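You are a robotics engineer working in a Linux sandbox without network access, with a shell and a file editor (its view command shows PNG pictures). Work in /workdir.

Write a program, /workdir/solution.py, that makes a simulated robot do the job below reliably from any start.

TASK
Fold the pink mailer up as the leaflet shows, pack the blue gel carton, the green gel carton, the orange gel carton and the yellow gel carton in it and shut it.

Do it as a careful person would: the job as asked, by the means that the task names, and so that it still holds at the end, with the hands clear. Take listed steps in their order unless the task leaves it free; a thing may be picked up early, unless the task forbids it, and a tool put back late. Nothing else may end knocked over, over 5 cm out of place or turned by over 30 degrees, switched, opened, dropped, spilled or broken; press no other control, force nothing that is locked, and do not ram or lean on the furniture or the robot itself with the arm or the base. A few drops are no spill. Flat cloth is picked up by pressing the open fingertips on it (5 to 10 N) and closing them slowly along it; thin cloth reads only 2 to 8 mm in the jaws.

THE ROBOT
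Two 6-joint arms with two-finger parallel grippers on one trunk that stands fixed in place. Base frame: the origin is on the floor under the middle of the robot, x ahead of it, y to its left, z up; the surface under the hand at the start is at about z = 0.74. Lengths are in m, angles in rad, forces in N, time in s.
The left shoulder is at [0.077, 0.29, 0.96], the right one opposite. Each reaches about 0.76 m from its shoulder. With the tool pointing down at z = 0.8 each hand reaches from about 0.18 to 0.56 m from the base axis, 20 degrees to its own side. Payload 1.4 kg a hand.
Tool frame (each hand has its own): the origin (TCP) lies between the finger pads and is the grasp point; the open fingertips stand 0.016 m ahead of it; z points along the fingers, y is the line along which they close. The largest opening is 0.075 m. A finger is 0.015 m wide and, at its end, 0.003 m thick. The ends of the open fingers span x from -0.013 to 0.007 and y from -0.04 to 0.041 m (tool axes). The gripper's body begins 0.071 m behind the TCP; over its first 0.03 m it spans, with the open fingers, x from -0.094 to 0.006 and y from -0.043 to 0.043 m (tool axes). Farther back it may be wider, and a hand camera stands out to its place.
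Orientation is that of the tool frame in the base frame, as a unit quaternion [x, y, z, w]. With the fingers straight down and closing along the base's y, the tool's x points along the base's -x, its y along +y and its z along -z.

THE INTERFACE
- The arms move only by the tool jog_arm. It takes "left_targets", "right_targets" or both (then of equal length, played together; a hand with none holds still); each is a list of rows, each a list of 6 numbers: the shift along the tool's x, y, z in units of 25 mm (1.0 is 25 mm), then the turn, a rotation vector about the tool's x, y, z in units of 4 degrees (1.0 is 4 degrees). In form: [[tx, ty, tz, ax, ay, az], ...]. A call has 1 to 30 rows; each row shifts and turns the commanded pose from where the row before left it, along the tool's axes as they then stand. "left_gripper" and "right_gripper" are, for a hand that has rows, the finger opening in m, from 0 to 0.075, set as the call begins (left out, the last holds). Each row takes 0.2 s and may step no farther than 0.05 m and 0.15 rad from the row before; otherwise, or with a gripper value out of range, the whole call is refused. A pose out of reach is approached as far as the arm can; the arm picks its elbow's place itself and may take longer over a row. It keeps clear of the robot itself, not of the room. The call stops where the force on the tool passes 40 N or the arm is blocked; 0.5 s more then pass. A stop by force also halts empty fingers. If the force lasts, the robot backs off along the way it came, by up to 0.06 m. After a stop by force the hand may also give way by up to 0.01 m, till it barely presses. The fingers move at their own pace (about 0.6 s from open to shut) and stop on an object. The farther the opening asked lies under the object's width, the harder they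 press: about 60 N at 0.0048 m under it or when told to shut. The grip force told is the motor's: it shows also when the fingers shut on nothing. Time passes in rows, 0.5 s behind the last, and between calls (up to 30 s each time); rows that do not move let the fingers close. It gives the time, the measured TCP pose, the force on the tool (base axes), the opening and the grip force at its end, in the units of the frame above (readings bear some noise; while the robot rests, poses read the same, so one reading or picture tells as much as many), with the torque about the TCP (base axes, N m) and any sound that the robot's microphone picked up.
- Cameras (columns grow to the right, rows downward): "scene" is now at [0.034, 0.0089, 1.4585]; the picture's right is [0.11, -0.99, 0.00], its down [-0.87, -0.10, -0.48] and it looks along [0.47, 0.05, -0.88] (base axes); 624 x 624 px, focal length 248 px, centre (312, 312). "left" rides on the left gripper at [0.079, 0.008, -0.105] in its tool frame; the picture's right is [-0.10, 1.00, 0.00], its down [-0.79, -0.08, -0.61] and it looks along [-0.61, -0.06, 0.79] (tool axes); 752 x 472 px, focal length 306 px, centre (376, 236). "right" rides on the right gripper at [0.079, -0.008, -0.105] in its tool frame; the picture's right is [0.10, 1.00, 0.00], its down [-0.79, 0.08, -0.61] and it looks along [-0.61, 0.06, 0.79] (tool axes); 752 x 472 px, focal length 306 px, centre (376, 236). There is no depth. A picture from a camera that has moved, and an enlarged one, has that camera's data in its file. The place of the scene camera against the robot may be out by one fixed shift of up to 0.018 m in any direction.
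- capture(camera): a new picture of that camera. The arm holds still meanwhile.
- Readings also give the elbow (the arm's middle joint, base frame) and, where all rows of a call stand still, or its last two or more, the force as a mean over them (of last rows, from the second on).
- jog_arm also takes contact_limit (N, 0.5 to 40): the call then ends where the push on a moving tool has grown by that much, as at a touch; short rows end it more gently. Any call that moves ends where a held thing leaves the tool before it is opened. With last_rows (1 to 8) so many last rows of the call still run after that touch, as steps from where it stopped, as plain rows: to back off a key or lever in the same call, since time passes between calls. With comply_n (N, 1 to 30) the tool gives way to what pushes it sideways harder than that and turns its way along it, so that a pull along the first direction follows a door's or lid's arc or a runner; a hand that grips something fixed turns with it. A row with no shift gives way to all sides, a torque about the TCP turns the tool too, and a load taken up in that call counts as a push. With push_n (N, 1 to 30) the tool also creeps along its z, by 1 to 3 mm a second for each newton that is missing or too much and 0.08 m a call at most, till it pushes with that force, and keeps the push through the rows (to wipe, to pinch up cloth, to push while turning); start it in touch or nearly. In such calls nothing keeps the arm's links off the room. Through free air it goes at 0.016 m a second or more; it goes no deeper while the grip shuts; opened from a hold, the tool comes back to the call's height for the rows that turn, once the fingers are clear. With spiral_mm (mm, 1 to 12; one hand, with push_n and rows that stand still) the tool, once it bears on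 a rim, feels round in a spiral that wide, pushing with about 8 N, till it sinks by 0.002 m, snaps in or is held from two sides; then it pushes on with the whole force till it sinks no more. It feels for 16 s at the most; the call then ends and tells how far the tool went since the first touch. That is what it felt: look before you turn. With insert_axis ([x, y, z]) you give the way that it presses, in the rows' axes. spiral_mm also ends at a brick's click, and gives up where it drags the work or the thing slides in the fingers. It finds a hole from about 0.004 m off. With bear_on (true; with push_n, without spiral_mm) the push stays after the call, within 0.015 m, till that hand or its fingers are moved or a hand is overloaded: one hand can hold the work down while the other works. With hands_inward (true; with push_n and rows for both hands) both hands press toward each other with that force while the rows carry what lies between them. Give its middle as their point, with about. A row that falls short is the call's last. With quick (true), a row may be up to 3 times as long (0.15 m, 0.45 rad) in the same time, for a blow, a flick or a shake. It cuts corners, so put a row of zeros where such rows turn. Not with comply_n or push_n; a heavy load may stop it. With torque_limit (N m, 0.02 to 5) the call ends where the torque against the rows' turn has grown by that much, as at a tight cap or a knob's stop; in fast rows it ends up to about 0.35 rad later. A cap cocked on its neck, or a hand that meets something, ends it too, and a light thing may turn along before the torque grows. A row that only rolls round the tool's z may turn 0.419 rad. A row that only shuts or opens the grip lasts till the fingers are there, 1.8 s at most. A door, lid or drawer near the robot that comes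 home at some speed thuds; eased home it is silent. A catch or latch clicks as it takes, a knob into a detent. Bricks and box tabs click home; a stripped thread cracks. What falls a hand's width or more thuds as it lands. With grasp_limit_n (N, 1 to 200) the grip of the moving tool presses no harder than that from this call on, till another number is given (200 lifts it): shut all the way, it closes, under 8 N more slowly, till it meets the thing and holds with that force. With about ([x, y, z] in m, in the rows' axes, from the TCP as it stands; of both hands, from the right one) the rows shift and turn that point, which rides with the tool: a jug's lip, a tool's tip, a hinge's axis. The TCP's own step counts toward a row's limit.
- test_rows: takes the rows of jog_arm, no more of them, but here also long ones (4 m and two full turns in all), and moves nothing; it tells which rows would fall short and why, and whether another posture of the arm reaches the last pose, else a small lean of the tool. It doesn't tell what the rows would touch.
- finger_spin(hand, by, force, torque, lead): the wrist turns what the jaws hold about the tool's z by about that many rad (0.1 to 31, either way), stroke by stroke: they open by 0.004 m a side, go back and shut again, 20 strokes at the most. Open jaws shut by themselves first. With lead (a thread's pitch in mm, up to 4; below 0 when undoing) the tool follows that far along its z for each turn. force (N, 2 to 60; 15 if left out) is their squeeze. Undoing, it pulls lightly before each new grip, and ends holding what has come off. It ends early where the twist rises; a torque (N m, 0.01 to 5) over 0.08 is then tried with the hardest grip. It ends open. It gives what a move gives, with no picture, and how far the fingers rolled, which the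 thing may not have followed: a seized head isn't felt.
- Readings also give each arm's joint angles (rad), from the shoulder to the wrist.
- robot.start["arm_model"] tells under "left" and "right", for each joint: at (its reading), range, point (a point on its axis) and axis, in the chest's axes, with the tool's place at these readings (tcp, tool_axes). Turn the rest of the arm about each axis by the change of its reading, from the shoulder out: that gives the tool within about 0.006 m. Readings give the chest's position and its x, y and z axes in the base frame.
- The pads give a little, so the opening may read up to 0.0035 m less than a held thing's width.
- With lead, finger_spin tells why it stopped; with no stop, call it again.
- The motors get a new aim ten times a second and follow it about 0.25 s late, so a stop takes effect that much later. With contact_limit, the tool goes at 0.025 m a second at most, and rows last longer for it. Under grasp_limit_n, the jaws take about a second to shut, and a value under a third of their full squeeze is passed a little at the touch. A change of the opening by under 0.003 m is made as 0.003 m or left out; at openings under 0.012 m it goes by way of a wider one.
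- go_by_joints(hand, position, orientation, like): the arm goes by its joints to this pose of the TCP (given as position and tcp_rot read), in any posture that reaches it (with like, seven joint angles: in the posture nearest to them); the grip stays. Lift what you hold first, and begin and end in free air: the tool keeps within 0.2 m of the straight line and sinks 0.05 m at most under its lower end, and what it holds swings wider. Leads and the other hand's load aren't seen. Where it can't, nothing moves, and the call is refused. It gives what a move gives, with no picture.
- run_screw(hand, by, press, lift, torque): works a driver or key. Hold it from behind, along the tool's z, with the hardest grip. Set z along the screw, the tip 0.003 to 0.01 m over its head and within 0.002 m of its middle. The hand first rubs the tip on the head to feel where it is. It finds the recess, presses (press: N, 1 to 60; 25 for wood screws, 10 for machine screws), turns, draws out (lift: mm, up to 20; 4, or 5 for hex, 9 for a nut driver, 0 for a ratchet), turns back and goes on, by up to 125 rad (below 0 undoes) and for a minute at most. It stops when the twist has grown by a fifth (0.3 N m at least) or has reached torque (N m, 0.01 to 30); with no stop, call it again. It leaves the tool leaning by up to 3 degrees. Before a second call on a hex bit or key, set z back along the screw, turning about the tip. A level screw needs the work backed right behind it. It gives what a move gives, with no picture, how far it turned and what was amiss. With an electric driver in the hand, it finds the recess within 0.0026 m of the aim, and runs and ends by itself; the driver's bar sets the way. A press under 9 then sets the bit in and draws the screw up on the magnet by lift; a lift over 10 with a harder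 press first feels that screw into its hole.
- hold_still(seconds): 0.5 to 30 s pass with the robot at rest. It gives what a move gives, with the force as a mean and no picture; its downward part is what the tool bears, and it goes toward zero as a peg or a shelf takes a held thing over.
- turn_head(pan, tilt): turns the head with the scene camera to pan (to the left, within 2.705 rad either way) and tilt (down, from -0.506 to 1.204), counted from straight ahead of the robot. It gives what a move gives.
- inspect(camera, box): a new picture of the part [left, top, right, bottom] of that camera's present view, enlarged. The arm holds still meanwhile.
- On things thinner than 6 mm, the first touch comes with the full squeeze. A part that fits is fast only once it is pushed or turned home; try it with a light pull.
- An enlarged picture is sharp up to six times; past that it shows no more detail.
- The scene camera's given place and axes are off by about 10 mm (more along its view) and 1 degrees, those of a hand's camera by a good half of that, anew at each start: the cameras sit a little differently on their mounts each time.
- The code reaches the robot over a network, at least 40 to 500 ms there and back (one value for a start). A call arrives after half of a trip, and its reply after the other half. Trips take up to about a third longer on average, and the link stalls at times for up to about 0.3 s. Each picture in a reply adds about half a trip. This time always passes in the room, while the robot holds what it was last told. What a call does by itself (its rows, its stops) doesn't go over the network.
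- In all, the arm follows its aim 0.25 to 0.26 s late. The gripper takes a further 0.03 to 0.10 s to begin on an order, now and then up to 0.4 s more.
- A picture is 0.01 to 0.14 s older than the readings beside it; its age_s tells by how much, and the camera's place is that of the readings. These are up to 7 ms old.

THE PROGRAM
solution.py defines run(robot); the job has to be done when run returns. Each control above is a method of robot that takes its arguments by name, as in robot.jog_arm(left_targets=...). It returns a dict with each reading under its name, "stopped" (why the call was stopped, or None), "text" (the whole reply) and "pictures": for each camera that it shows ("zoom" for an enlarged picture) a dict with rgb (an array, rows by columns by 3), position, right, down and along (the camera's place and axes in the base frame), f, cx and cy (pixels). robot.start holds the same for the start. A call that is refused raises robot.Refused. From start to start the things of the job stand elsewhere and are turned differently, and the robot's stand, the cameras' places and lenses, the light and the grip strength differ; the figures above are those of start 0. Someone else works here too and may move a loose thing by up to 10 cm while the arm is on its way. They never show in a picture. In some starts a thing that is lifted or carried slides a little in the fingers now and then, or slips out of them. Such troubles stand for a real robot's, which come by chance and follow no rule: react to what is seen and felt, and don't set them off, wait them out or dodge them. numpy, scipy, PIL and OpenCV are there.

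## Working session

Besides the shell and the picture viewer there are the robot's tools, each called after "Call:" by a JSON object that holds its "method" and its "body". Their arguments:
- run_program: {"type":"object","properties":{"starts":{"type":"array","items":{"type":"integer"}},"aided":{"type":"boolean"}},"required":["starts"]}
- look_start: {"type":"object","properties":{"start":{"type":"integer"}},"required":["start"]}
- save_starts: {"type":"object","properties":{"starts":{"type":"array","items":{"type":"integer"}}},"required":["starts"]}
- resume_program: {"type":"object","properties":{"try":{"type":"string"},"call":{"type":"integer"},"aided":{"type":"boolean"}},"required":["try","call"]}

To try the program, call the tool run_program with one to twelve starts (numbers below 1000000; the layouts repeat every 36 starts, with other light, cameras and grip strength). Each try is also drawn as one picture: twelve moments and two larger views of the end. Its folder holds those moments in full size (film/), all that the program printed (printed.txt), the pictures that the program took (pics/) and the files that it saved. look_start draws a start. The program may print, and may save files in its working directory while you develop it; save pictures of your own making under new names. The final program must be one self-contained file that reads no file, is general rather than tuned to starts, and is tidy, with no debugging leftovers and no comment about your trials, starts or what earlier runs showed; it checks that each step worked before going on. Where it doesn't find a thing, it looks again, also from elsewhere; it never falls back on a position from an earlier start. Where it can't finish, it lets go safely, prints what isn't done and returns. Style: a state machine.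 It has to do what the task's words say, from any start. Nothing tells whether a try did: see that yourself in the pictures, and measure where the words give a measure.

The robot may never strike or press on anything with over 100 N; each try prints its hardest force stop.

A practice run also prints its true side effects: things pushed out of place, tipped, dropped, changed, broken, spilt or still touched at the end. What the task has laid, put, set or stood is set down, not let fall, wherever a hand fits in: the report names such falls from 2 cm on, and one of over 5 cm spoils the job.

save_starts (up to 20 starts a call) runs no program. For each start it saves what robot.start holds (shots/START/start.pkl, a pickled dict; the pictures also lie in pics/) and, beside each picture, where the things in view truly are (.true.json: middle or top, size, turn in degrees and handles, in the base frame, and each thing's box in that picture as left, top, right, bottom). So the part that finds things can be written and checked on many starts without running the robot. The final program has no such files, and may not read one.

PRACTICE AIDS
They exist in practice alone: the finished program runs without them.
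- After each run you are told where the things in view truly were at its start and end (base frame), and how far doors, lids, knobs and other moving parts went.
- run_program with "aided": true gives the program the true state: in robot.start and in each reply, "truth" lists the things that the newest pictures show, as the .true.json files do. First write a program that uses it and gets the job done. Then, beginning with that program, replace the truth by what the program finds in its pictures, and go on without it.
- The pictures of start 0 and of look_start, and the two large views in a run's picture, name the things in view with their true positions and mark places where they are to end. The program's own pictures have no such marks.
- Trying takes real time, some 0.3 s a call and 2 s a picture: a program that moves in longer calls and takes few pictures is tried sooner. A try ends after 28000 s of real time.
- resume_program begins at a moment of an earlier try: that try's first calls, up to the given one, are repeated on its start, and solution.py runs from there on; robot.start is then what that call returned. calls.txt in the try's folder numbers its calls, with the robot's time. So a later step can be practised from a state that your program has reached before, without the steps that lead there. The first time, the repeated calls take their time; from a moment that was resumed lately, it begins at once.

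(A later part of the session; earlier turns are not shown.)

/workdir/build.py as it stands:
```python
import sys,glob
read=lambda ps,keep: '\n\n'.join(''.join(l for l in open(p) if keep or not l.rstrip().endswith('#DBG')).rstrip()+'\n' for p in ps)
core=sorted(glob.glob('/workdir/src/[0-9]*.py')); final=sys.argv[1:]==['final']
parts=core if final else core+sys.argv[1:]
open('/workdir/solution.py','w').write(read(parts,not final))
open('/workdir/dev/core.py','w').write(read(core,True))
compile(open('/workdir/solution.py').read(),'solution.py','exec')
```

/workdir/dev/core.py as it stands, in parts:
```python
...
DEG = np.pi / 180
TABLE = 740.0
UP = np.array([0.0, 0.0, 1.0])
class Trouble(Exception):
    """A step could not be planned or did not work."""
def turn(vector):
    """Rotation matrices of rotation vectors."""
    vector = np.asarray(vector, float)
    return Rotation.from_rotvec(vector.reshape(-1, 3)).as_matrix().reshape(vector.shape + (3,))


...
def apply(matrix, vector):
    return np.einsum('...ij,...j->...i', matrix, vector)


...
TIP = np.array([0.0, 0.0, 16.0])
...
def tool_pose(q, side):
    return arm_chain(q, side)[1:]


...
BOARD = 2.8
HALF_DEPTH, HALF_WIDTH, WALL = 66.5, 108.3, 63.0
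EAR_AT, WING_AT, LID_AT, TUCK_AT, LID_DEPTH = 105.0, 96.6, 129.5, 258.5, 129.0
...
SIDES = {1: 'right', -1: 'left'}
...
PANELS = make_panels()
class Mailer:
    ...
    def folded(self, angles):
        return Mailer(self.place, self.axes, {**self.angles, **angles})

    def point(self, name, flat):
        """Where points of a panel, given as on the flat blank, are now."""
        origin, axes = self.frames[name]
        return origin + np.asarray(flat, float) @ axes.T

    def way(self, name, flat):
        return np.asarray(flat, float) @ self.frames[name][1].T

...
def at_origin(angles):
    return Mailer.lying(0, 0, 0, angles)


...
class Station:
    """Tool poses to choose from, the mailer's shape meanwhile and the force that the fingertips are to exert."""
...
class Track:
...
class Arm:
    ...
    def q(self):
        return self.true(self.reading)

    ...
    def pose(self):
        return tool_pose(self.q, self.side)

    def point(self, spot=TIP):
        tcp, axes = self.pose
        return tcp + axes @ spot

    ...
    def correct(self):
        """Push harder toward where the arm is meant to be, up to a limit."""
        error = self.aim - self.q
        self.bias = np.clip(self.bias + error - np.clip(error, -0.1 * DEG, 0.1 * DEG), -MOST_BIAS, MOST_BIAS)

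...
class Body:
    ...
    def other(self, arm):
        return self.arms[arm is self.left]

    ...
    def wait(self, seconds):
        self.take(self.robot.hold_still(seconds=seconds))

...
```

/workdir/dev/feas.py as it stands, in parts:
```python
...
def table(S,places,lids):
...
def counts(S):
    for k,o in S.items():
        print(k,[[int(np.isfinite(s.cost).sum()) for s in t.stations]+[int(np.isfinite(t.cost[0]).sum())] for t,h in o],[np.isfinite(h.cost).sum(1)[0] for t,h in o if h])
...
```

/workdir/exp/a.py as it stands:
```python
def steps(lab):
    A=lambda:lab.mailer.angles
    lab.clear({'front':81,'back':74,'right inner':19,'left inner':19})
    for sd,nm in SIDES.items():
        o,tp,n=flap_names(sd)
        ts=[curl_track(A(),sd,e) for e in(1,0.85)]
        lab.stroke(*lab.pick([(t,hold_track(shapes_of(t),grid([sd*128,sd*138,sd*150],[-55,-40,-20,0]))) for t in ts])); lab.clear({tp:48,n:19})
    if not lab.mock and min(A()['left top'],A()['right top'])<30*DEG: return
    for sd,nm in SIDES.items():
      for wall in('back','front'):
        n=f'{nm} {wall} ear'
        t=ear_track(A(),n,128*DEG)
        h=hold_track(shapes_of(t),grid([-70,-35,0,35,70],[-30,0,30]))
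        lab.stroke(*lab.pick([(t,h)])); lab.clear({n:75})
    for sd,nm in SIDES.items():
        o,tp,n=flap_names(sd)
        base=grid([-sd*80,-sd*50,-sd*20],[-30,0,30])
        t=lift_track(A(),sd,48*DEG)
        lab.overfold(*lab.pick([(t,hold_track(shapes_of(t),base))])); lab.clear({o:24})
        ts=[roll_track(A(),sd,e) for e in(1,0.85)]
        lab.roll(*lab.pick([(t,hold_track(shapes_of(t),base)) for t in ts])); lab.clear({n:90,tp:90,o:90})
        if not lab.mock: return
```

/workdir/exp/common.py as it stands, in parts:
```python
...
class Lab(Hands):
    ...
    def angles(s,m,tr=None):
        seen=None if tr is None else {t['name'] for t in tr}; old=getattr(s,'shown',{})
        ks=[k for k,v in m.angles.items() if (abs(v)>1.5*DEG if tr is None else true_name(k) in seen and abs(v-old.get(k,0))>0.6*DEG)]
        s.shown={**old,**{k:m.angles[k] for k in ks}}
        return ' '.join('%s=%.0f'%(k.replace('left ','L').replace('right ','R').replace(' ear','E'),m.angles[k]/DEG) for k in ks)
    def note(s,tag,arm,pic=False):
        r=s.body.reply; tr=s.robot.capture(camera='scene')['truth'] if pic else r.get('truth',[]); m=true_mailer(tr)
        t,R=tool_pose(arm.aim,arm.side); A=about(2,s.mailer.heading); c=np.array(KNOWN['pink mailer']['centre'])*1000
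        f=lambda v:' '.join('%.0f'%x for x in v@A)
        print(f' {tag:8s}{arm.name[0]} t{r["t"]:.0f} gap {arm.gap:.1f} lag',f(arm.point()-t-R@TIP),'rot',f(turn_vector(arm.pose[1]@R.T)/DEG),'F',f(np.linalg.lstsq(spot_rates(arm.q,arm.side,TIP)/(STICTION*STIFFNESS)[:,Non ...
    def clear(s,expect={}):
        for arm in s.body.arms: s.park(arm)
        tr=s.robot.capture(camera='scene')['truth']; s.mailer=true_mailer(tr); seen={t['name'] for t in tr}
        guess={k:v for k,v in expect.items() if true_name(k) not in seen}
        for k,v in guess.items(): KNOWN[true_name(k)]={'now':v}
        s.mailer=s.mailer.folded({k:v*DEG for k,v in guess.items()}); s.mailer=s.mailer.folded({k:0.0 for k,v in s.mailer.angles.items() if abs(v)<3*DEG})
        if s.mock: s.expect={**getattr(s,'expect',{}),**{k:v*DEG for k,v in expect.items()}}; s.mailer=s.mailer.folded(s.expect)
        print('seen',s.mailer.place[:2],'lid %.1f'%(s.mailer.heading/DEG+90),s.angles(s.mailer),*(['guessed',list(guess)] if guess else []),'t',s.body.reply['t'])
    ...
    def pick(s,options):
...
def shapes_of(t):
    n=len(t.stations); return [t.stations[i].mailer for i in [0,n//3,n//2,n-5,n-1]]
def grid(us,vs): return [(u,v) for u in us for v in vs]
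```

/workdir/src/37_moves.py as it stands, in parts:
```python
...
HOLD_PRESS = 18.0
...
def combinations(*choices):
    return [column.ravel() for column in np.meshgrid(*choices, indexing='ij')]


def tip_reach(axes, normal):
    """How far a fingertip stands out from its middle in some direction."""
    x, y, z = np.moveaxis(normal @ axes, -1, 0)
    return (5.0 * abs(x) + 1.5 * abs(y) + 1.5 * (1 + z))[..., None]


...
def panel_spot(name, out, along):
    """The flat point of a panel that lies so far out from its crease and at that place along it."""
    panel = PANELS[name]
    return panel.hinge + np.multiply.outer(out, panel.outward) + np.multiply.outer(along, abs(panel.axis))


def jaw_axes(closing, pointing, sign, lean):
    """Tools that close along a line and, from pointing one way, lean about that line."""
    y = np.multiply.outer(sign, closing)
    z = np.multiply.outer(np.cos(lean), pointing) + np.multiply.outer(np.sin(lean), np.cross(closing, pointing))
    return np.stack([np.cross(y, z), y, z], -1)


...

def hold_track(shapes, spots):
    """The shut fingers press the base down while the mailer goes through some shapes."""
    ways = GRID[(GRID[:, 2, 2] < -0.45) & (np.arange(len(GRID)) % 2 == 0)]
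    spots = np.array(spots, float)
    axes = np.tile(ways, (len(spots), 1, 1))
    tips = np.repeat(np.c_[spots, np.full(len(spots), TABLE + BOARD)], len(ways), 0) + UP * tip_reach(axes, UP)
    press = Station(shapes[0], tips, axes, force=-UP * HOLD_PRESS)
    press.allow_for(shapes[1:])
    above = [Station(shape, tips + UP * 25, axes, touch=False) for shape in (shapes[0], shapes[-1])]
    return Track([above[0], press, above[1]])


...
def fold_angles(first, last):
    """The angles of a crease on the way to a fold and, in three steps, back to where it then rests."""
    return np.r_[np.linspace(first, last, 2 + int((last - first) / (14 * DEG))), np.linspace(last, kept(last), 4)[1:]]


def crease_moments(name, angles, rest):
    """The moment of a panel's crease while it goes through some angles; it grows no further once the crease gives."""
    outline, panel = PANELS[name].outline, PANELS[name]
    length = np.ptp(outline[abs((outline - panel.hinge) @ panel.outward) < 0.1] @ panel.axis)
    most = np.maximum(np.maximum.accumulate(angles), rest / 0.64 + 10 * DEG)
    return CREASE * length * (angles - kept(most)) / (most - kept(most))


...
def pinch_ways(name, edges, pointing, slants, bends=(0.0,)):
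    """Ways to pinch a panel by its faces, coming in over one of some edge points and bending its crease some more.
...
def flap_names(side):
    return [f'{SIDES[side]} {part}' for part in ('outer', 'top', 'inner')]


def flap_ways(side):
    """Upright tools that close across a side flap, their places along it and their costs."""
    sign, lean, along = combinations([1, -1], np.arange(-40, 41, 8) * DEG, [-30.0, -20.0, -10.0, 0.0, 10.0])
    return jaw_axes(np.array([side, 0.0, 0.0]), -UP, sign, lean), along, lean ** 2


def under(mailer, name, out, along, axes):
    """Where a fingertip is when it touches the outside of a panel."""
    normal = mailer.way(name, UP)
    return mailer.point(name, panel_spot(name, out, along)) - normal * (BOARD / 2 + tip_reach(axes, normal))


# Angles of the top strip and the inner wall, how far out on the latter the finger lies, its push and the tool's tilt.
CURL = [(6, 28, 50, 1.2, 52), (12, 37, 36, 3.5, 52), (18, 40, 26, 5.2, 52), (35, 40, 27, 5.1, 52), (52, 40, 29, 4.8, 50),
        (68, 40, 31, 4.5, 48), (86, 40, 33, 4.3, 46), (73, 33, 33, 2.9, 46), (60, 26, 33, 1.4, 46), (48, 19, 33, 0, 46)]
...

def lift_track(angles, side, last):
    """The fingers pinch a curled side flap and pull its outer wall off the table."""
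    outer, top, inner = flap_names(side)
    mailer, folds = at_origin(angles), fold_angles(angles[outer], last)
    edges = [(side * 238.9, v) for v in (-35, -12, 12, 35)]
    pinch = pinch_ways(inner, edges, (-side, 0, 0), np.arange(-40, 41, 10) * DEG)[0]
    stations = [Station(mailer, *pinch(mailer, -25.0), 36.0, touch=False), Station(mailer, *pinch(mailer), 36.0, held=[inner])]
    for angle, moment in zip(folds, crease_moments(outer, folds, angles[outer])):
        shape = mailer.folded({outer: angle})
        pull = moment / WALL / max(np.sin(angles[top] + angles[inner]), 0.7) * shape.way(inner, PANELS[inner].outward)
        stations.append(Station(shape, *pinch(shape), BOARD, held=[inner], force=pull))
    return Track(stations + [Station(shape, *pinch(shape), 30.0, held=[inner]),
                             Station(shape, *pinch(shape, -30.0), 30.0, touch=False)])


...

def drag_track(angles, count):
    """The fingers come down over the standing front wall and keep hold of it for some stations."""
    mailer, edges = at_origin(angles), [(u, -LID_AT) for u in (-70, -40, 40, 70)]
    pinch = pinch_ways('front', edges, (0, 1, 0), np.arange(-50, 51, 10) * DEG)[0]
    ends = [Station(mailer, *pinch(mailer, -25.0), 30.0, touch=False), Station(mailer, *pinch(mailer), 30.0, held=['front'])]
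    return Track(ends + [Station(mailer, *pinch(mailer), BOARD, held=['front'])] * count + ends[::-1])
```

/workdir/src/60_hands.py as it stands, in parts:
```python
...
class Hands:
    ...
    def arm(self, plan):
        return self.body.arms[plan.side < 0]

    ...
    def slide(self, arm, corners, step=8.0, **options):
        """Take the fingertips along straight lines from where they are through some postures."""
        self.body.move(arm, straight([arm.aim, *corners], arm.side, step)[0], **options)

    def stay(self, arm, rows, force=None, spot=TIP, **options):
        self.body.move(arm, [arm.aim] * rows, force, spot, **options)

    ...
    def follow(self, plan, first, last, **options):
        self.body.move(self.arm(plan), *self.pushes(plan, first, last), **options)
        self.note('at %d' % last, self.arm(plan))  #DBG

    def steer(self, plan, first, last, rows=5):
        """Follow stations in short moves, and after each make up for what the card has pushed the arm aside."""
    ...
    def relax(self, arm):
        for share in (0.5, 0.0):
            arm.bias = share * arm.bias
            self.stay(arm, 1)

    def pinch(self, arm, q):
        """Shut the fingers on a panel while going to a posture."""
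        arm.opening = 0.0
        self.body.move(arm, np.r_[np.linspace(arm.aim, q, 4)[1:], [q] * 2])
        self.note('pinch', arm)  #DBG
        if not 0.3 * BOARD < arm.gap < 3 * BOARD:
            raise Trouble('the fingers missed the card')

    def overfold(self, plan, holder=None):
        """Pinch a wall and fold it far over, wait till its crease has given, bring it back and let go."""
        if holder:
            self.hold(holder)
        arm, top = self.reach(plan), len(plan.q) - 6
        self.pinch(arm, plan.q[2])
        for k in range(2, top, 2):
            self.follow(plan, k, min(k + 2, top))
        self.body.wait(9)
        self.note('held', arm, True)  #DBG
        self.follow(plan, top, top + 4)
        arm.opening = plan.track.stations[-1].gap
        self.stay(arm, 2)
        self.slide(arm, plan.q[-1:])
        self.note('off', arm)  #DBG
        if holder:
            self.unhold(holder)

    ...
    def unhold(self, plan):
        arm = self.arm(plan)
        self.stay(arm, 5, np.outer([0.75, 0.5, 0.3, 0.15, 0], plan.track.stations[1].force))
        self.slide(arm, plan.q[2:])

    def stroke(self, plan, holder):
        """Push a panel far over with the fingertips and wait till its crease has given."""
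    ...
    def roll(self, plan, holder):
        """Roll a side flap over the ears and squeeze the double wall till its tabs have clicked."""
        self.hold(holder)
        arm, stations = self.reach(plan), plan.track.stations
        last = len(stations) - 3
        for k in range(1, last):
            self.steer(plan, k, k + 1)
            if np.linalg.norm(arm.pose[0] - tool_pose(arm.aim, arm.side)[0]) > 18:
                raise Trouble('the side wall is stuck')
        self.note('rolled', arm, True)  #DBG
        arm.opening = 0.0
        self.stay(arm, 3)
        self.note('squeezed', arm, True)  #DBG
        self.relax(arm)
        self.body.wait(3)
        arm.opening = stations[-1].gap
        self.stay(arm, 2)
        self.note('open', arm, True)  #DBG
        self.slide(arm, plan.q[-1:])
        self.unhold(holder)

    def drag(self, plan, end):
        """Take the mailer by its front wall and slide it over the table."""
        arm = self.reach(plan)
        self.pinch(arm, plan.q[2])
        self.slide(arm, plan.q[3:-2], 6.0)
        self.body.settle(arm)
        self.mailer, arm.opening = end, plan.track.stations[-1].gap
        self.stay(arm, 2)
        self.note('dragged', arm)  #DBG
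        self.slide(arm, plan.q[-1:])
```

```bash
cd /workdir
cp src/37_moves.py dev/moves_curl.py.txt && python3 - <<'E'
p='src/37_moves.py'; s=open(p).read()
a=s.index("# Angles of the top strip and the inner wall, how far out on the latter the finger lies, its push and the tool's tilt.\nCURL"); b=s.index("def drag_track")
new='''# Angles of the outer wall, its top and the inner wall; how far out on the last the finger lies; its push; the tool's tilt.
ROLL = [(8, 5, 28, 53, 0.8, 52), (22, 8, 32, 51, 1.6, 52), (43, 9, 34, 49, 1.8, 50), (63, 9, 35, 48, 1.9, 47),
        (79, 9, 35, 48, 2.0, 43), (86, 11, 42, 48, 2.8, 38), (88, 14, 56, 48, 3.3, 31), (88, 14, 73, 47, 3.4, 22),
        (88, 13, 90, 45, 3.5, 11), (89, 12, 105, 45, 3.6, 0)]
ROLL_DEPTH = 22.0


def roll_track(angles, side, steepness):
    """One finger lifts a side flap, rolls it over and presses it down; the other comes to lie outside the outer wall."""
    names = outer, top, inner = flap_names(side)
    mailer, panel, (upright, along, cost) = at_origin(angles), PANELS[inner], flap_ways(side)
    held = names + [f'{SIDES[side]} {wall} ear' for wall in ('front', 'back')]
    axes, edge = turn(-steepness * ROLL[0][-1] * DEG * panel.axis) @ upright, 61 * np.cos(angles[inner])
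    stations = []
    for out, height in ((edge + 26, 24), (edge + 14, 4), (edge - 8, 2.5)):
        tips = panel_spot(inner, out, along) + UP * (TABLE + height + tip_reach(axes, UP))
        stations.append(Station(mailer, tips, axes, touch=height < 20, held=names if out < edge else [], cost=cost))
    for *folds, out, push, tilt in ROLL:
        shape, total = mailer.folded(dict(zip(names, np.array(folds) * DEG))), sum(folds)
        tilted = turn(-tilt * DEG * np.interp(total, [100, 170], [steepness, 1]) * panel.axis)
        axes, across = tilted @ upright, tilted @ panel.outward
        tips = under(shape, inner, out, along, axes)
        gap, outside = np.interp(total, [45, 62, 125], [0, 13, 48]), -shape.way(outer, UP)
        if total > 135:
            off = BOARD / 2 + np.interp(total, [160, 205], [3, 0])
            gap = min((off - (tips.mean(0) - shape.point(outer, PANELS[outer].hinge)) @ outside) / (across @ outside), 72)
        stations.append(Station(shape, tips + across * gap / 2, axes, gap, held=held, force=push * shape.way(inner, UP)))
    shape, low = mailer.folded(dict.fromkeys(names, 90 * DEG)), tips * (1, 1, 0) + UP * (TABLE + ROLL_DEPTH)
    stations.append(Station(shape, low + across * gap / 2, axes, gap, held=held, force=-4 * UP))
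    middle = low * (0, 1, 1) + panel.outward * EAR_AT
    stations.append(Station(shape, middle, axes, 10.0, held=held))
    return Track(stations + [Station(shape, middle + UP * up, axes, 30.0, touch=up == 0, held=held) for up in (0, 65)])


'''
s=s[:a]+new+s[b:]
open(p,'w').write(s)
p='src/60_hands.py'; s=open(p).read()
a=s.index("        last = len(stations) - 3"); b=s.index("    def drag(")
s=s[:a]+'''        low = len(stations) - 4
        for k in range(1, low - 1):
            self.steer(plan, k, k + 1)
            if np.linalg.norm(arm.pose[0] - tool_pose(arm.aim, arm.side)[0]) > 18:
                raise Trouble('the side wall is stuck')
        self.follow(plan, low - 1, low)
        for _ in range(14):
            if arm.point()[2] < TABLE + ROLL_DEPTH + 5:
                break
            arm.correct()
            self.follow(plan, low, low)
            self.body.wait(2)
        else:
            raise Trouble('the side wall is stuck')
        arm.bias = np.zeros(6)
        for k in range(4):
            self.steer(plan, low, low + 1) if k == 0 else self.follow(plan, low + 1, low + 1)
        arm.opening = 0.0
        self.stay(arm, 3)
        self.note('squeezed', arm, True)  #DBG
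        self.relax(arm)
        self.body.wait(3)
        self.note('waited', arm, True)  #DBG
        arm.opening = stations[-1].gap
        self.stay(arm, 2)
        self.note('open', arm, True)  #DBG
        self.slide(arm, plan.q[-1:])
        self.unhold(holder)

'''+s[b:]
open(p,'w').write(s)
open('exp/a.py','w').write('''def steps(lab):
    A=lambda:lab.mailer.angles
    lab.clear({'front':79,'back':73,'right inner':19,'left inner':19,'right front ear':75,'left front ear':75,'right back ear':75,'left back ear':75})
    for sd,nm in list(SIDES.items())[:1]:
        o,tp,n=flap_names(sd)
        base=grid([-sd*80,-sd*50,-sd*20],[-30,0,30])
        ts=[roll_track(A(),sd,e) for e in(1,0.85)]
        lab.roll(*lab.pick([(t,hold_track(shapes_of(t),base)) for t in ts])); lab.clear({n:90,tp:90,o:90})
''')
E
python3 build.py exp/common.py exp/a.py && python3 dev/mock.py 7 @380,0,0 | cut -c1-110 | tail -14
```

```text
 at 9    r t47 gap 53.3 lag 3 -1 -4 rot -0 -1 0 F -0 -0 -1 |  | moved 0 0 -0 0
 at 10   r t49 gap 55.4 lag 4 -1 -3 rot -0 -1 -0 F -0 -0 -1 |  | moved 0 0 -0 0
 at 11   r t51 gap 51.8 lag 5 -2 -2 rot -0 -1 -0 F 0 -0 -1 |  | moved 0 0 -0 0
 at 12   r t52 gap 47.4 lag 5 -2 -1 rot -1 -1 -0 F 0 -0 -0 |  | moved 0 0 -0 0
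 at 13   r t55 gap 47.4 lag -5 3 -2 rot 1 1 -0 F -1 -1 -3 |  | moved 0 0 -0 0
 at 14   r t59 gap 12.5 lag -0 -0 3 rot -0 0 0 F -0 -0 1 |  | moved 0 0 -0 0
 at 14   r t60 gap 12.5 lag 0 -1 2 rot -0 0 0 F -0 0 0 |  | moved 0 0 -0 0
 at 14   r t61 gap 12.5 lag 0 -1 2 rot -0 0 0 F -0 0 0 |  | moved 0 0 -0 0
 at 14   r t62 gap 12.5 lag 0 -1 2 rot -0 0 0 F -0 0 0 |  | moved 0 0 -0 0
 squeezedr t63 gap 2.7 lag 0 -1 2 rot -0 0 0 F -0 0 0 |  | moved 0 0 -0 0
 waited  r t68 gap 2.7 lag -0 1 2 rot 0 0 0 F 0 0 -1 |  | moved 0 0 -0 0
 open    r t69 gap 30.0 lag -0 1 2 rot 0 0 0 F 0 0 -1 |  | moved 0 0 -0 0
seen [380.   0.] lid 0.0 front=79 back=73 RfrontE=75 RbackE=75 Router=90 Rtop=90 Rinner=90 LfrontE=75 LbackE=7
start 7 sim 88 calls 47 cpu 1.3
```

Call:
{"method": "resume_program", "body": {"try": "033_start7", "call": 347, "aided": true}}

```text
start 7: the program ran to its end; ended at 915 s after 59 calls; force stops 1, the hardest at 40 N; side effects: box is still touched; box right side is still touched; box right inner is still touched; picture: runs/036_start7/film.png
truly, at the start (base frame, m): pink mailer middle [0.402, -0.069, 0.741], turned -71.0 degrees; blue gel carton middle [0.419, -0.454, 0.766], turned -90.0 degrees; pink mailer inside top [0.406, -0.068, 0.743], turned -71.0 degrees; green gel carton middle [0.489, -0.457, 0.766], turned -95.0 degrees; orange gel carton middle [0.559, -0.461, 0.766], turned -92.0 degrees; yellow gel carton middle [0.629, -0.465, 0.766], turned -96.0 degrees; pink mailer front wall middle [0.309, -0.1, 0.741], turned to 0.0 degrees (shut 90.0, open 0.0); pink mailer left front ear middle [0.267, 0.028, 0.741], turned to -0.0 degrees (shut 90.0, open 0.0); pink mailer left outer wall middle [0.357, 0.064, 0.741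], turned to 0.0 degrees (shut 90.0, open 0.0); pink mailer left wall top middle [0.346, 0.097, 0.741], turned to 0.0 degrees (shut 90.0, open 0.0); pink mailer left inner wall middle [0.335, 0.129, 0.741], turned to 0.0 degrees (shut 90.0, open 0.0); pink mailer right front ear middle [0.353, -0.227, 0.741], turned to -0.0 degrees (shut 90.0, open 0.0); pink mailer back wall middle [0.495, -0.038, 0.741], turned to -0.0 degrees (shut 90.0, open 0.0); pink mailer left back ear middle [0.451, 0.09, 0.741], turned to 0.0 degrees (shut 90.0, open 0.0); pink mailer right outer wall middle [0.446, -0.202, 0.741], turned to 0.0 degrees (shut 90.0, open 0.0); pink mailer right wall top middle [0.458, -0.235, 0.741], turned to 0.0 degrees (shut 90.0, open 0.0)
truly, at the end (base frame, m): pink mailer middle [0.377, -0.021, 0.799], turned -89.0 degrees; pink mailer inside top [0.381, -0.021, 0.799], turned -89.0 degrees; green gel carton middle [0.489, -0.457, 0.766], turned -95.0 degrees; orange gel carton middle [0.559, -0.461, 0.766], turned -92.0 degrees; yellow gel carton middle [0.629, -0.465, 0.766], turned -96.0 degrees; pink mailer right front ear middle [0.346, -0.107, 0.873], turned to 89.9 degrees (shut 90.0, open 0.0); pink mailer left front ear middle [0.341, 0.099, 0.803], turned to 74.1 degrees (shut 90.0, open 0.0); pink mailer right outer wall middle [0.386, -0.113, 0.863], turned to 90.3 degrees (shut 90.0, open 0.0); pink mailer right inner wall middle [0.387, -0.096, 0.865], turned to 124.3 degrees (shut 90.0, open 0.0); pink mailer right wall top middle [0.393, -0.1, 0.894], turned to 33.2 degrees (shut 90.0, open 0.0); pink mailer left outer wall middle [0.376, 0.113, 0.76], turned to 11.4 degrees (shut 90.0, open 0.0); pink mailer left back ear middle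 [0.424, 0.094, 0.785], turned to 75.1 degrees (shut 90.0, open 0.0); pink mailer left wall top middle [0.377, 0.148, 0.755], turned to 0.3 degrees (shut 90.0, open 0.0); pink mailer front wall middle [0.314, -0.007, 0.842], turned to 81.9 degrees (shut 90.0, open 0.0); pink mailer left inner wall middle [0.38, 0.181, 0.76], turned to 18.5 degrees (shut 90.0, open 0.0); pink mailer back wall middle [0.453, -0.015, 0.813], turned to 81.8 degrees (shut 90.0, open 0.0)
truly, parts that move: pink mailer front wall turns from 90 (shut) to 0 (open) degrees: 0 at the start, 0 to 81.9 on the way, 81.9 at the end; pink mailer left front ear turns from 90 (shut) to 0 (open) degrees: -0 at the start, -0 to 74.6 on the way, 74.1 at the end; pink mailer left outer wall turns from 90 (shut) to 0 (open) degrees: 0 at the start, 0 to 20.4 on the way, 11.4 at the end; pink mailer left wall top turns from 90 (shut) to 0 (open) degrees: 0 at the start, 0 to 0.3 on the way, 0.3 at the end; pink mailer left inner wall turns from 90 (shut) to 0 (open) degrees: 0 at the start, 0 to 18.6 on the way, 18.5 at the end; pink mailer right front ear turns from 90 (shut) to 0 (open) degrees: -0 at the start, -0 to 97.7 on the way, 89.9 at the end; pink mailer back wall turns from 90 (shut) to 0 (open) degrees: -0 at the start, -0 to 81.8 on the way, 81.8 at the end; pink mailer left back ear turns from 90 (shut) to 0 (open) degrees: 0 at the start, 0 to 75.7 on the way, 75.1 at the end
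7 LbackE=76 | moved 0 0 -0 0
 at 2    r t848 gap 0.0 lag 0 -1 -1 rot -0 -0 0 F -1 0 -0 |  | moved 0 0 -0 0
 at 3    r t852 gap 0.0 lag -2 -3 -1 rot -1 0 0 F -0 0 1 | Router=10 Rtop=5 Rinner=26 | moved 0 0 -0 0
 at 4    r t856 gap 12.9 lag -0 0 1 rot -0 -0 -0 F -1 0 1 | Router=23 Rtop=8 Rinner=32 | moved 0 0 -0 0
 at 5    r t860 gap 23.6 lag -1 1 -0 rot 0 0 0 F -1 -0 -1 | RbackE=76 Router=42 Rtop=10 Rinner=35 | moved 0 0 -0 0
 at 6    r t864 gap 35.7 lag 0 -2 -3 rot -0 -0 0 F -1 0 -1 | front=77 RfrontE=82 RbackE=79 Router=62 | moved 0 0 -0 0
 at 7    r t867 gap 45.6 lag -1 -0 0 rot 0 -0 -0 F -0 0 -1 | RfrontE=87 RbackE=86 Router=80 Rtop=9 Rinner=34 | moved 0 0 -0 0
 at 8    r t869 gap 48.6 lag -1 1 1 rot 1 0 0 F -1 0 -2 | RfrontE=90 RbackE=91 Router=90 Rinner=35 | moved 0 0 -0 0
 at 9    r t871 gap 53.6 lag -1 0 1 rot -0 0 -0 F 0 -0 -3 | RfrontE=91 RbackE=92 Rtop=14 Rinner=50 | moved 0 0 -0 0
 at 10   r t873 gap 53.6 lag 1 0 -1 rot 0 0 -0 F 1 -0 -3 | RfrontE=89 RbackE=89 Router=89 Rinner=72 | moved 0 0 -0 0
 at 11   r t875 gap 50.5 lag 4 -0 0 rot -0 -1 0 F 1 -0 -3 | RfrontE=88 RbackE=88 Router=86 Rtop=12 Rinner=92 | moved 0 0 -0 0
 at 12   r t877 gap 47.9 lag -1 -1 7 rot -0 1 0 F 2 0 -6 | RfrontE=91 RbackE=96 Router=91 Rtop=9 Rinner=94 | moved 0 0 -0 0
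 at 13   r t880 gap 47.9 lag -5 0 31 rot -0 1 0 F -2 1 -25 | back=74 RfrontE=98 Router=92 Rinner=102 | moved 0 0 -0 0
 at 13   r t881 gap 48.6 lag -4 -0 18 rot -0 1 0 F -2 1 -32 | RfrontE=91 RbackE=91 Router=90 Rinner=113 | moved 0 0 -0 0
 at 13   r t885 gap 48.3 lag -4 1 6 rot 0 1 0 F -1 2 -27 | back=77 RfrontE=92 RbackE=92 Rtop=24 Rinner=110 | moved 0 0 -0 0
 at 14   r t894 gap 44.8 lag 1 2 2 rot 1 -1 0 F -3 0 -4 | front=80 back=78 RfrontE=90 RbackE=90 Router=90 Rtop=16 Rinner=123 Louter=1 | moved 20 -3 14 0
 at 14   r t895 gap 44.8 lag 1 2 1 rot 0 -0 -0 F -3 -0 -4 | Rtop=15 Rinner=124 | moved 21 -3 14 0
 at 14   r t896 gap 44.8 lag 1 2 1 rot 0 -0 -0 F -3 -0 -4 | Rtop=14 Rinner=125 | moved 21 -3 14 0
 at 14   r t897 gap 44.5 lag 1 2 1 rot 1 -0 -0 F -3 -0 -4 |  | moved 21 -3 14 0
 squeezedr t899 gap 44.5 lag 2 2 1 rot 1 -0 -0 F -3 -0 -4 | front=80 back=80 lid=-8 Rinner=126 | moved 21 -3 14 0
 waited  r t906 gap 44.1 lag 5 0 3 rot -0 -1 -1 F -1 0 -2 | Rinner=128 | moved 23 -2 15 -0
 open    r t908 gap 44.1 lag 5 -0 3 rot -0 -1 -1 F -1 0 -2 | front=81 back=81 | moved 23 -2 15 -1
TROUBLE the arm was stopped: stopped in row 5 (right hand): the held thing left the tool; the commanded pose is now the measured one
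```

```bash
cd /workdir
cp src/37_moves.py dev/moves_press.py.txt && cp src/60_hands.py dev/hands_press.py.txt && cp dev/moves_curl.py.txt src/37_moves.py && python3 - <<'E'
p='src/37_moves.py'; s=open(p).read()
a=s.index("# Angles of the top strip and the inner wall, how far out on the latter the finger lies, its push and the tool's tilt.\nCURL"); b=s.index("def lift_track")
new='''# Angles of the top strip and the inner wall, and the pull that makes the strip's crease give rather than the other.
CURL = [(12, 42, 0), (14, 50, 9), (18, 66, 12), (36, 54, 10), (52, 49, 8.5), (66, 46, 7.5), (80, 44, 7), (68, 37, 4),
        (56, 30, 2), (45, 24, 0)]


def curl_track(angles, side):
    """The fingers pinch a side flap and fold it at its top strip, while its outer wall is held down."""
    names = _, top, inner = flap_names(side)
    mailer, edges = at_origin(angles), [(side * 238.9, v) for v in (-50, -15, 15, 50)]
    pinch, lead_in, _ = pinch_ways(inner, edges, (-side, 0, 0), np.arange(-50, 51, 10) * DEG)
    stations = []
    for top_angle, inner_angle, pull in CURL:
        shape = mailer.folded({top: top_angle * DEG, inner: inner_angle * DEG})
        way = turn((top_angle + 68) * DEG * PANELS[top].axis) @ PANELS[top].outward
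        tips, axes = pinch(shape)
        crease = shape.point(inner, panel_spot(inner, 0.0, tips[:, 1]))
        stations.append(Station(shape, tips, axes, BOARD, held=names[1:], force=pull * way,
                                spot=TIP + apply(np.swapaxes(axes, 1, 2), crease - tips)))
    return Track(lead_in(mailer, stations[0].mailer) + stations + [
        Station(shape, *pinch(shape), 30.0, held=[inner]), Station(shape, *pinch(shape, -30.0), 30.0, touch=False)])


'''
s=s[:a]+new+s[b:]
s=s.replace("def hold_track(shapes, spots):","def hold_track(shapes, spots, force=HOLD_PRESS):").replace("force=-UP * HOLD_PRESS)","force=-UP * force)")
open(p,'w').write(s)
E
cd dev && cat > f3.py <<'E'
from feas import *
A={**dict.fromkeys(PANELS,0.),**{k:v*DEG for k,v in {'front':81,'back':74,'right inner':19,'left inner':19}.items()}}
S={}
for sd in(1,-1):
  t=curl_track(A,sd); sh=[t.stations[i].mailer for i in(0,4,6,8,-1)]
  S['c%d'%sd]=[(t,None)]
  for u in(135,145,155):
    h=hold_track(sh,grid([sd*u],[-62,-50,-35,0,35,55]),25.)
    S['h%d'%u+str(sd)]=[(h,None)]; S['p%d'%u+str(sd)]=[(t,h)]
counts(S); table(S,[(380,0),(340,0),(420,0),(380,80),(340,80),(380,150),(340,150),(380,-80)],[-10,0,12])
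E
cd .. && python3 build.py exp/common.py exp/a.py && cd dev && python3 f3.py
```

```text
c1 [[80, 72, 84, 84, 64, 57, 39, 32, 21, 35, 63, 82, 80, 88, 21]] []
h1351 [[1284, 89, 869, 85]] []
p1351 [[80, 72, 84, 84, 64, 57, 39, 32, 21, 35, 63, 82, 80, 88, 21]] [np.int64(85)]
h1451 [[1378, 42, 868, 39]] []
p1451 [[80, 72, 84, 84, 64, 57, 39, 32, 21, 35, 63, 82, 80, 88, 21]] [np.int64(39)]
h1551 [[1501, 16, 767, 15]] []
p1551 [[80, 72, 84, 84, 64, 57, 39, 32, 21, 35, 63, 82, 80, 88, 21]] [np.int64(15)]
c-1 [[80, 72, 84, 84, 64, 57, 39, 32, 21, 35, 63, 82, 80, 88, 21]] []
h135-1 [[1284, 89, 869, 85]] []
p135-1 [[80, 72, 84, 84, 64, 57, 39, 32, 21, 35, 63, 82, 80, 88, 21]] [np.int64(85)]
h145-1 [[1378, 42, 868, 39]] []
p145-1 [[80, 72, 84, 84, 64, 57, 39, 32, 21, 35, 63, 82, 80, 88, 21]] [np.int64(39)]
h155-1 [[1501, 16, 767, 15]] []
p155-1 [[80, 72, 84, 84, 64, 57, 39, 32, 21, 35, 63, 82, 80, 88, 21]] [np.int64(15)]
                        c1   h1351   p1351   h1451   p1451   h1551   p1551     c-1  h135-1  p135-1  h145-1  p145-1  h155-1  p155-1
 380    0 lid -10    0.00R   0.39R    -       -       -       -       -      0.00L   0.37L    -       -       -       -       -    0.4s
 380    0 lid   0    0.00R    -       -       -       -       -       -      0.00L    -       -       -       -       -       -    0.4s
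 380    0 lid  12    0.00R   0.37R    -       -       -       -       -      0.01L   0.36L    -       -       -       -       -    0.4s
 340    0 lid -10    0.11R   0.33R    -       -       -       -       -      0.00L   0.31L    -       -       -       -       -    0.5s
 340    0 lid   0    0.00R    -       -       -       -       -       -      0.00L    -       -       -       -       -       -    0.4s
 340    0 lid  12    0.00R   0.40R    -       -       -       -       -       -      0.35L    -       -       -       -       -    0.4s
 420    0 lid -10    0.00R   0.81R    -       -       -       -       -      0.00L   0.36L    -       -       -       -       -    0.4s
 420    0 lid   0    0.00R   0.29R    -       -       -       -       -      0.00L   0.29L    -       -       -       -       -    0.4s
 420    0 lid  12    0.00R   0.39R    -       -       -       -       -      0.00L   0.77L    -       -       -       -       -    0.4s
 380   80 lid -10    0.01R   0.33R    -       -       -       -       -      0.00L    -       -       -       -       -       -    0.4s
 380   80 lid   0    0.00R   0.81R    -       -       -       -       -      0.00L   0.38L    -       -       -       -       -    0.4s
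 380   80 lid  12    0.00R   0.28R    -       -       -       -       -      0.00L    -       -       -       -       -       -    0.4s
 340   80 lid -10     -      0.38R    -       -       -       -       -      0.00L   0.44L    -       -       -       -       -    0.5s
 340   80 lid   0    0.00R   0.38R    -       -       -       -       -      0.00L   0.48L    -       -       -       -       -    0.4s
 340   80 lid  12    0.00R   0.31R    -       -       -       -       -       -      0.80L    -       -       -       -       -    0.5s
 380  150 lid -10     -      1.32L    -       -       -       -       -      0.00L    -       -       -       -       -       -    0.6s
 380  150 lid   0    0.06R   0.36R    -       -       -       -       -      0.00L    -       -       -       -       -       -    0.5s
 380  150 lid  12    0.00R    -       -       -       -       -       -      0.00L   0.32L    -       -       -       -       -    0.4s
 340  150 lid -10     -       -       -       -       -       -       -      0.00L    -       -       -       -       -       -    0.5s
 340  150 lid   0    0.06R   0.34R    -       -       -       -       -      0.00L    -       -       -       -       -       -    0.5s
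 340  150 lid  12    0.00R    -       -       -       -       -       -       -       -       -       -       -       -       -    0.5s
 380  -80 lid -10    0.00R    -       -       -       -       -       -      0.00L   0.29L    -       -       -       -       -    0.4s
 380  -80 lid   0    0.00R   0.38R    -       -       -       -       -      0.00L   0.81L    -       -       -       -       -    0.4s
 380  -80 lid  12    0.00R    -       -       -       -       -       -      0.02L   0.35L    -       -       -       -       -    0.5s
```

```bash
cd /workdir
python3 - <<'E'
p='src/37_moves.py'; s=open(p).read()
a=s.index("# Angles of the top strip and the inner wall, and the pull"); b=s.index("def drag_track")
new='''def flap_shape(mailer, side, degrees):
    return mailer.folded(dict(zip(flap_names(side), np.array(degrees) * DEG)))


# Angles of the outer wall, its top and the inner wall; how far out on the last the finger lies; its push; the tool's tilt.
LIFT = [(8, 5, 28, 53, 0.8, 52), (22, 8, 32, 51, 1.6, 52), (43, 9, 34, 49, 1.8, 50), (63, 9, 35, 48, 1.9, 47),
        (79, 9, 35, 48, 2.0, 44), (88, 10, 37, 48, 2.3, 42), (76, 7, 31, 48, 1.5, 44), (63, 3, 25, 48, 0.8, 46),
        (51, 0, 19, 48, 0, 48)]
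ROLL = [(60, 52, 23, 45, 0.8, 50), (67, 56, 25, 45, 1.2, 48), (77, 53, 23, 45, 0.9, 44), (88, 50, 22, 45, 0.5, 38),
        (89, 58, 26, 45, 1.2, 28), (89, 66, 31, 44, 2.2, 18), (89, 75, 36, 43, 3.1, 9), (89, 83, 42, 42, 3.9, 0),
        (89, 88, 58, 38, 4.3, 0), (90, 90, 75, 36, 4.5, 0), (90, 90, 90, 36, 4.5, 0)]
CURL_DEPTH = 6.5


def lift_track(angles, side, steepness):
    """The shut fingers go under a side flap and stand its outer wall up."""
    names = flap_names(side)
    mailer, inner, (upright, along, cost) = at_origin(angles), names[2], flap_ways(side)
    panel, edge, stations = PANELS[inner], 61 * np.cos(angles[inner]), []
    axes = turn(-steepness * LIFT[0][-1] * DEG * panel.axis) @ upright
    for out, height in ((edge + 26, 24), (edge + 14, 4), (edge - 8, 2.5)):
        tips = panel_spot(inner, out, along) + UP * (TABLE + height + tip_reach(axes, UP))
        stations.append(Station(mailer, tips, axes, touch=height < 20, held=names if out < edge else [], cost=cost))
    for *folds, out, push, tilt in LIFT:
        shape, axes = flap_shape(mailer, side, folds), turn(-steepness * tilt * DEG * panel.axis) @ upright
        tips = under(shape, inner, out, along, axes)
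        stations.append(Station(shape, tips, axes, held=names, force=push * shape.way(inner, UP)))
    return Track(stations + [Station(shape, tips + 20 * panel.outward - 20 * axes[:, :, 2], axes, touch=False)])


def curl_track(angles, side, last):
    """The fingers take a raised side flap down to its top strip, so that only the strip's outer crease can give."""
    names = outer, top, inner = flap_names(side)
    mailer, panel = at_origin(angles), PANELS[inner]
    sign, slant, along = combinations([1, -1], np.arange(-32, 33, 8) * DEG, [-40.0, -20.0, 0.0, 20.0, 40.0])
    grip = jaw_axes(UP, -panel.outward, sign, slant)

    def pinch(shape, back=0.0):
        axes = shape.frames[inner][1] @ grip
        return shape.point(inner, panel_spot(inner, 5.5 * abs(np.sin(slant)) - CURL_DEPTH, along)) - back * axes[:, :, 2], axes

    stations = [Station(mailer, *pinch(mailer, 90.0), 28.0, touch=False, cost=4 * slant ** 2),
                Station(mailer, *pinch(mailer), 28.0, held=names)]
    folds = fold_angles(angles[top] + angles[inner] - 8 * DEG, last)
    for angle, moment in zip(folds, crease_moments(top, folds, angles[top])):
        shape = mailer.folded({outer: angles[outer] - 0.12 * (angle - folds[0]), top: angle, inner: 8 * DEG})
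        stations.append(Station(shape, *pinch(shape), BOARD, held=names, force=-1.3 * moment / WALL * shape.way(outer, UP)))
    return Track(stations + [Station(shape, *pinch(shape), 20.0, held=names),
                             Station(shape, *pinch(shape, 90.0), 20.0, touch=False)])


def roll_track(angles, side, steepness):
    """One finger stands the outer wall up; the other rolls the curled flap over the ears and down inside."""
    names = outer, top, inner = flap_names(side)
    mailer, panel, (upright, along, cost) = at_origin(angles), PANELS[inner], flap_ways(side)
    held = names + [f'{SIDES[side]} {wall} ear' for wall in ('front', 'back')]
    rest = [angles[name] / DEG for name in names]
    stations = []
    for *folds, out, push, tilt in [(*rest, 45, 0.0, 50)] + ROLL:
        shape = flap_shape(mailer, side, folds)
        tilted = turn(-tilt * DEG * np.interp(folds[0], [60, 88], [steepness, 1]) * panel.axis)
        axes, across, normal = tilted @ upright, tilted @ panel.outward, shape.way(outer, UP)
        tips, gap, prop = under(shape, inner, out, along, axes), 56.0, 0.0
        if folds[0] > 65:
            gap = (BOARD / 2 + (tips.mean(0) - shape.point(outer, PANELS[outer].hinge)) @ normal) / -(across @ normal)
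            prop = max(5.2 * (folds[0] - 51) - push * (out + WALL * np.cos(sum(folds[1:]) * DEG)), 0) / 56
        tips = tips + across * gap / 2
        if not stations:
            away = -shape.way(inner, UP)
            stations = [Station(shape, tips + 15 * away - 30 * axes[:, :, 2], axes, gap, touch=False, cost=cost),
                        Station(shape, tips + 8 * away, axes, gap)]
        stations.append(Station(shape, tips, axes, gap, held=held, force=push * shape.way(inner, UP) + prop * normal))
    return Track(stations + [Station(shape, tips + UP * up, axes, 30.0, touch=up == 0, held=held) for up in (0, 60)])


'''
s=s[:a]+new+s[b:]
open(p,'w').write(s)
p='src/60_hands.py'; s=open(p).read()
a=s.index("        low = len(stations) - 4"); b=s.index("        arm.opening = 0.0\n        self.stay(arm, 3)")
s=s[:a]+'''        for k in range(1, len(stations) - 3):
            self.steer(plan, k, k + 1)
            if np.linalg.norm(arm.pose[0] - tool_pose(arm.aim, arm.side)[0]) > 15:
                raise Trouble('the side wall is stuck')
'''+s[b:]
s=s.replace("def pinch(self, arm, q):","def pinch(self, arm, q, force=200):").replace("[q] * 2])\n","[q] * 3], grasp_limit_n=force)\n")
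s=s.replace("def overfold(self, plan, holder=None):","def overfold(self, plan, holder=None, force=200):").replace('''        self.pinch(arm, plan.q[2])
        for k in range(2, top, 2):''','''        self.pinch(arm, plan.q[2], force)
        for k in range(2, top, 2):''')
open(p,'w').write(s)
open('exp/a.py','w').write('''def steps(lab):
    A=lambda:lab.mailer.angles
    lab.clear({'front':79,'back':73,'right inner':19,'left inner':19,'right front ear':75,'left front ear':75,'right back ear':75,'left back ear':75})
    for sd,nm in list(SIDES.items())[:1]:
        o,tp,n=flap_names(sd)
        base=grid([-sd*80,-sd*50,-sd*20],[-30,0,30])
        both=lambda ts:lab.pick([(t,hold_track(shapes_of(t),base)) for t in ts])
        lab.stroke(*both([lift_track(A(),sd,e) for e in(1,0.85)])); lab.clear({o:51,tp:0,n:19})
        lab.overfold(*both([curl_track(A(),sd,84*DEG)]),35); lab.clear({o:49,tp:46,n:19})
        lab.roll(*both([roll_track(A(),sd,e) for e in(1,0.85)])); lab.clear({n:90,tp:90,o:90})
''')
E
python3 build.py exp/common.py exp/a.py && cd dev && cat > f3.py <<'E'
from feas import *
A={**dict.fromkeys(PANELS,0.),**{k:v*DEG for k,v in {'front':79,'back':73,'right inner':19,'left inner':19,'right front ear':75,'left front ear':75,'right back ear':75,'left back ear':75}.items()}}
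S={}
for sd in(1,-1):
  o,tp,n=flap_names(sd); base=grid([-sd*80,-sd*50,-sd*20],[-30,0,30]); both=lambda ts:[(t,hold_track(shapes_of(t),base)) for t in ts]
  S['lift%d'%sd]=both([lift_track(A,sd,e) for e in(1,.85)])
  for l in(74,84,94): S['c%d'%l+str(sd)]=both([curl_track({**A,o:51*DEG},sd,l*DEG)])
  S['roll%d'%sd]=both([roll_track({**A,o:49*DEG,tp:46*DEG},sd,e) for e in(1,.85)])
  A={**A,o:90*DEG,tp:90*DEG,n:90*DEG,'front':85*DEG,'back':85*DEG,'right front ear':90*DEG,'right back ear':90*DEG}
counts(S); table(S,[(380,0),(340,0),(420,0),(380,80),(340,80),(380,150),(340,150),(380,-80)],[-10,0,12])
E
python3 f3.py
```

```text
lift1 [[110, 90, 90, 110, 110, 109, 95, 81, 75, 85, 99, 110, 110, 65], [110, 90, 90, 110, 110, 107, 92, 82, 77, 87, 97, 108, 110, 67]] [np.int64(536), np.int64(536)]
c741 [[87, 59, 59, 46, 41, 39, 37, 30, 37, 39, 40, 39, 73, 30]] [np.int64(763)]
c841 [[87, 59, 59, 46, 41, 39, 39, 32, 6, 32, 39, 39, 39, 68, 6]] [np.int64(751)]
c941 [[87, 59, 59, 43, 41, 39, 35, 23, 0, 19, 35, 39, 39, 55, 0]] [np.int64(744)]
roll1 [[110, 101, 99, 92, 86, 74, 66, 64, 64, 57, 49, 43, 39, 37, 37, 71, 37], [107, 100, 97, 90, 84, 72, 66, 64, 64, 57, 49, 43, 39, 37, 37, 71, 37]] [np.int64(494), np.int64(494)]
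lift-1 [[110, 90, 90, 110, 110, 110, 89, 78, 72, 84, 95, 110, 110, 62], [110, 90, 90, 110, 110, 110, 86, 79, 73, 84, 93, 110, 110, 63]] [np.int64(228), np.int64(228)]
c74-1 [[89, 50, 50, 38, 26, 24, 24, 23, 24, 24, 25, 25, 58, 23]] [np.int64(337)]
c84-1 [[89, 50, 50, 40, 26, 24, 24, 23, 14, 23, 24, 24, 24, 54, 14]] [np.int64(330)]
c94-1 [[89, 50, 50, 31, 25, 24, 24, 20, 0, 20, 24, 24, 24, 41, 0]] [np.int64(328)]
roll-1 [[110, 97, 92, 84, 79, 75, 50, 47, 46, 36, 29, 23, 23, 22, 22, 49, 22], [109, 94, 90, 81, 78, 72, 50, 47, 46, 36, 29, 23, 23, 22, 22, 49, 22]] [np.int64(212), np.int64(212)]
                     lift1    c741    c841    c941   roll1  lift-1   c74-1   c84-1   c94-1  roll-1
 380    0 lid -10    0.00R   0.01R   0.09R    -      0.00R   0.00L   0.00L   0.38L    -      0.00L 1.3s
 380    0 lid   0    0.00R   0.00R   0.07R    -      0.00R   0.00L   0.01L   0.34L    -      0.01L 1.5s
 380    0 lid  12    0.00R   0.00R   0.06R    -      0.00R   0.01L   0.01L   0.64L    -      0.00L 1.3s
 340    0 lid -10    0.00R   0.02R    -       -      0.00R   0.00L   0.00L    -       -      0.00L 1.2s
 340    0 lid   0    0.00R   0.00R   0.08R    -      0.00R   0.00L   0.00L    -       -      0.00L 1.2s
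 340    0 lid  12    0.00R   0.00R   0.11R    -      0.00R    -       -       -       -       -    1.2s
 420    0 lid -10    0.01R   0.02R   0.10R    -      0.01R   0.01L   0.01L   0.36L    -      0.01L 1.4s
 420    0 lid   0    0.01R   0.01R   0.08R    -      0.01R   0.01L   0.02L   0.58L    -      0.01L 1.4s
 420    0 lid  12    0.01R   0.01R   0.07R    -      0.01R   0.01L   0.02L   0.67L    -      0.01L 1.3s
 380   80 lid -10    0.00R   0.04R   0.24R    -      0.00R   0.02L   0.02L   0.89L    -      0.02L 1.5s
 380   80 lid   0    0.00R   0.02R   0.08R    -      0.00R   0.02L   0.02L   0.36L    -      0.02L 1.3s
 380   80 lid  12    0.00R   0.01R   0.08R    -      0.00R   0.02L   0.03L   0.31L    -      0.02L 1.2s
 340   80 lid -10    0.00R   0.03R    -       -      0.00R   0.01L   0.01L    -       -      0.01L 1.6s
 340   80 lid   0    0.00R   0.01R   0.09R    -      0.00R   0.01L   0.01L    -       -      0.01L 1.5s
 340   80 lid  12    0.00R   0.01R   0.08R    -      0.00R    -       -       -       -       -    1.2s
 380  150 lid -10    0.00R   0.33R    -       -      0.00R   0.06L   0.05L    -       -      0.06L 1.4s
 380  150 lid   0    0.00R   0.07R    -       -      0.00R   0.04L   0.05L   0.38L    -      0.05L 1.4s
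 380  150 lid  12    0.00R   0.03R   0.11R    -      0.00R   0.04L   0.06L   0.33L    -      0.06L 1.4s
 340  150 lid -10    0.00R    -       -       -      0.00R   0.03L   0.04L    -       -      0.04L 1.4s
 340  150 lid   0    0.00R   0.07R   0.37R    -      0.00R   0.03L   0.04L    -       -      0.04L 1.6s
 340  150 lid  12    0.00R   0.02R   0.11R    -      0.00R    -       -       -       -       -    1.5s
 380  -80 lid -10    0.02R   0.02R   0.08R    -      0.02R   0.00L   0.01L   0.57L    -      0.00L 1.4s
 380  -80 lid   0    0.01R   0.01R   0.08R    -      0.01R   0.00L   0.02L   0.77L    -      0.00L 1.4s
 380  -80 lid  12    0.02R   0.01R   0.08R    -      0.01R   0.01L   0.06L   0.98L    -      0.00L 1.5s
```

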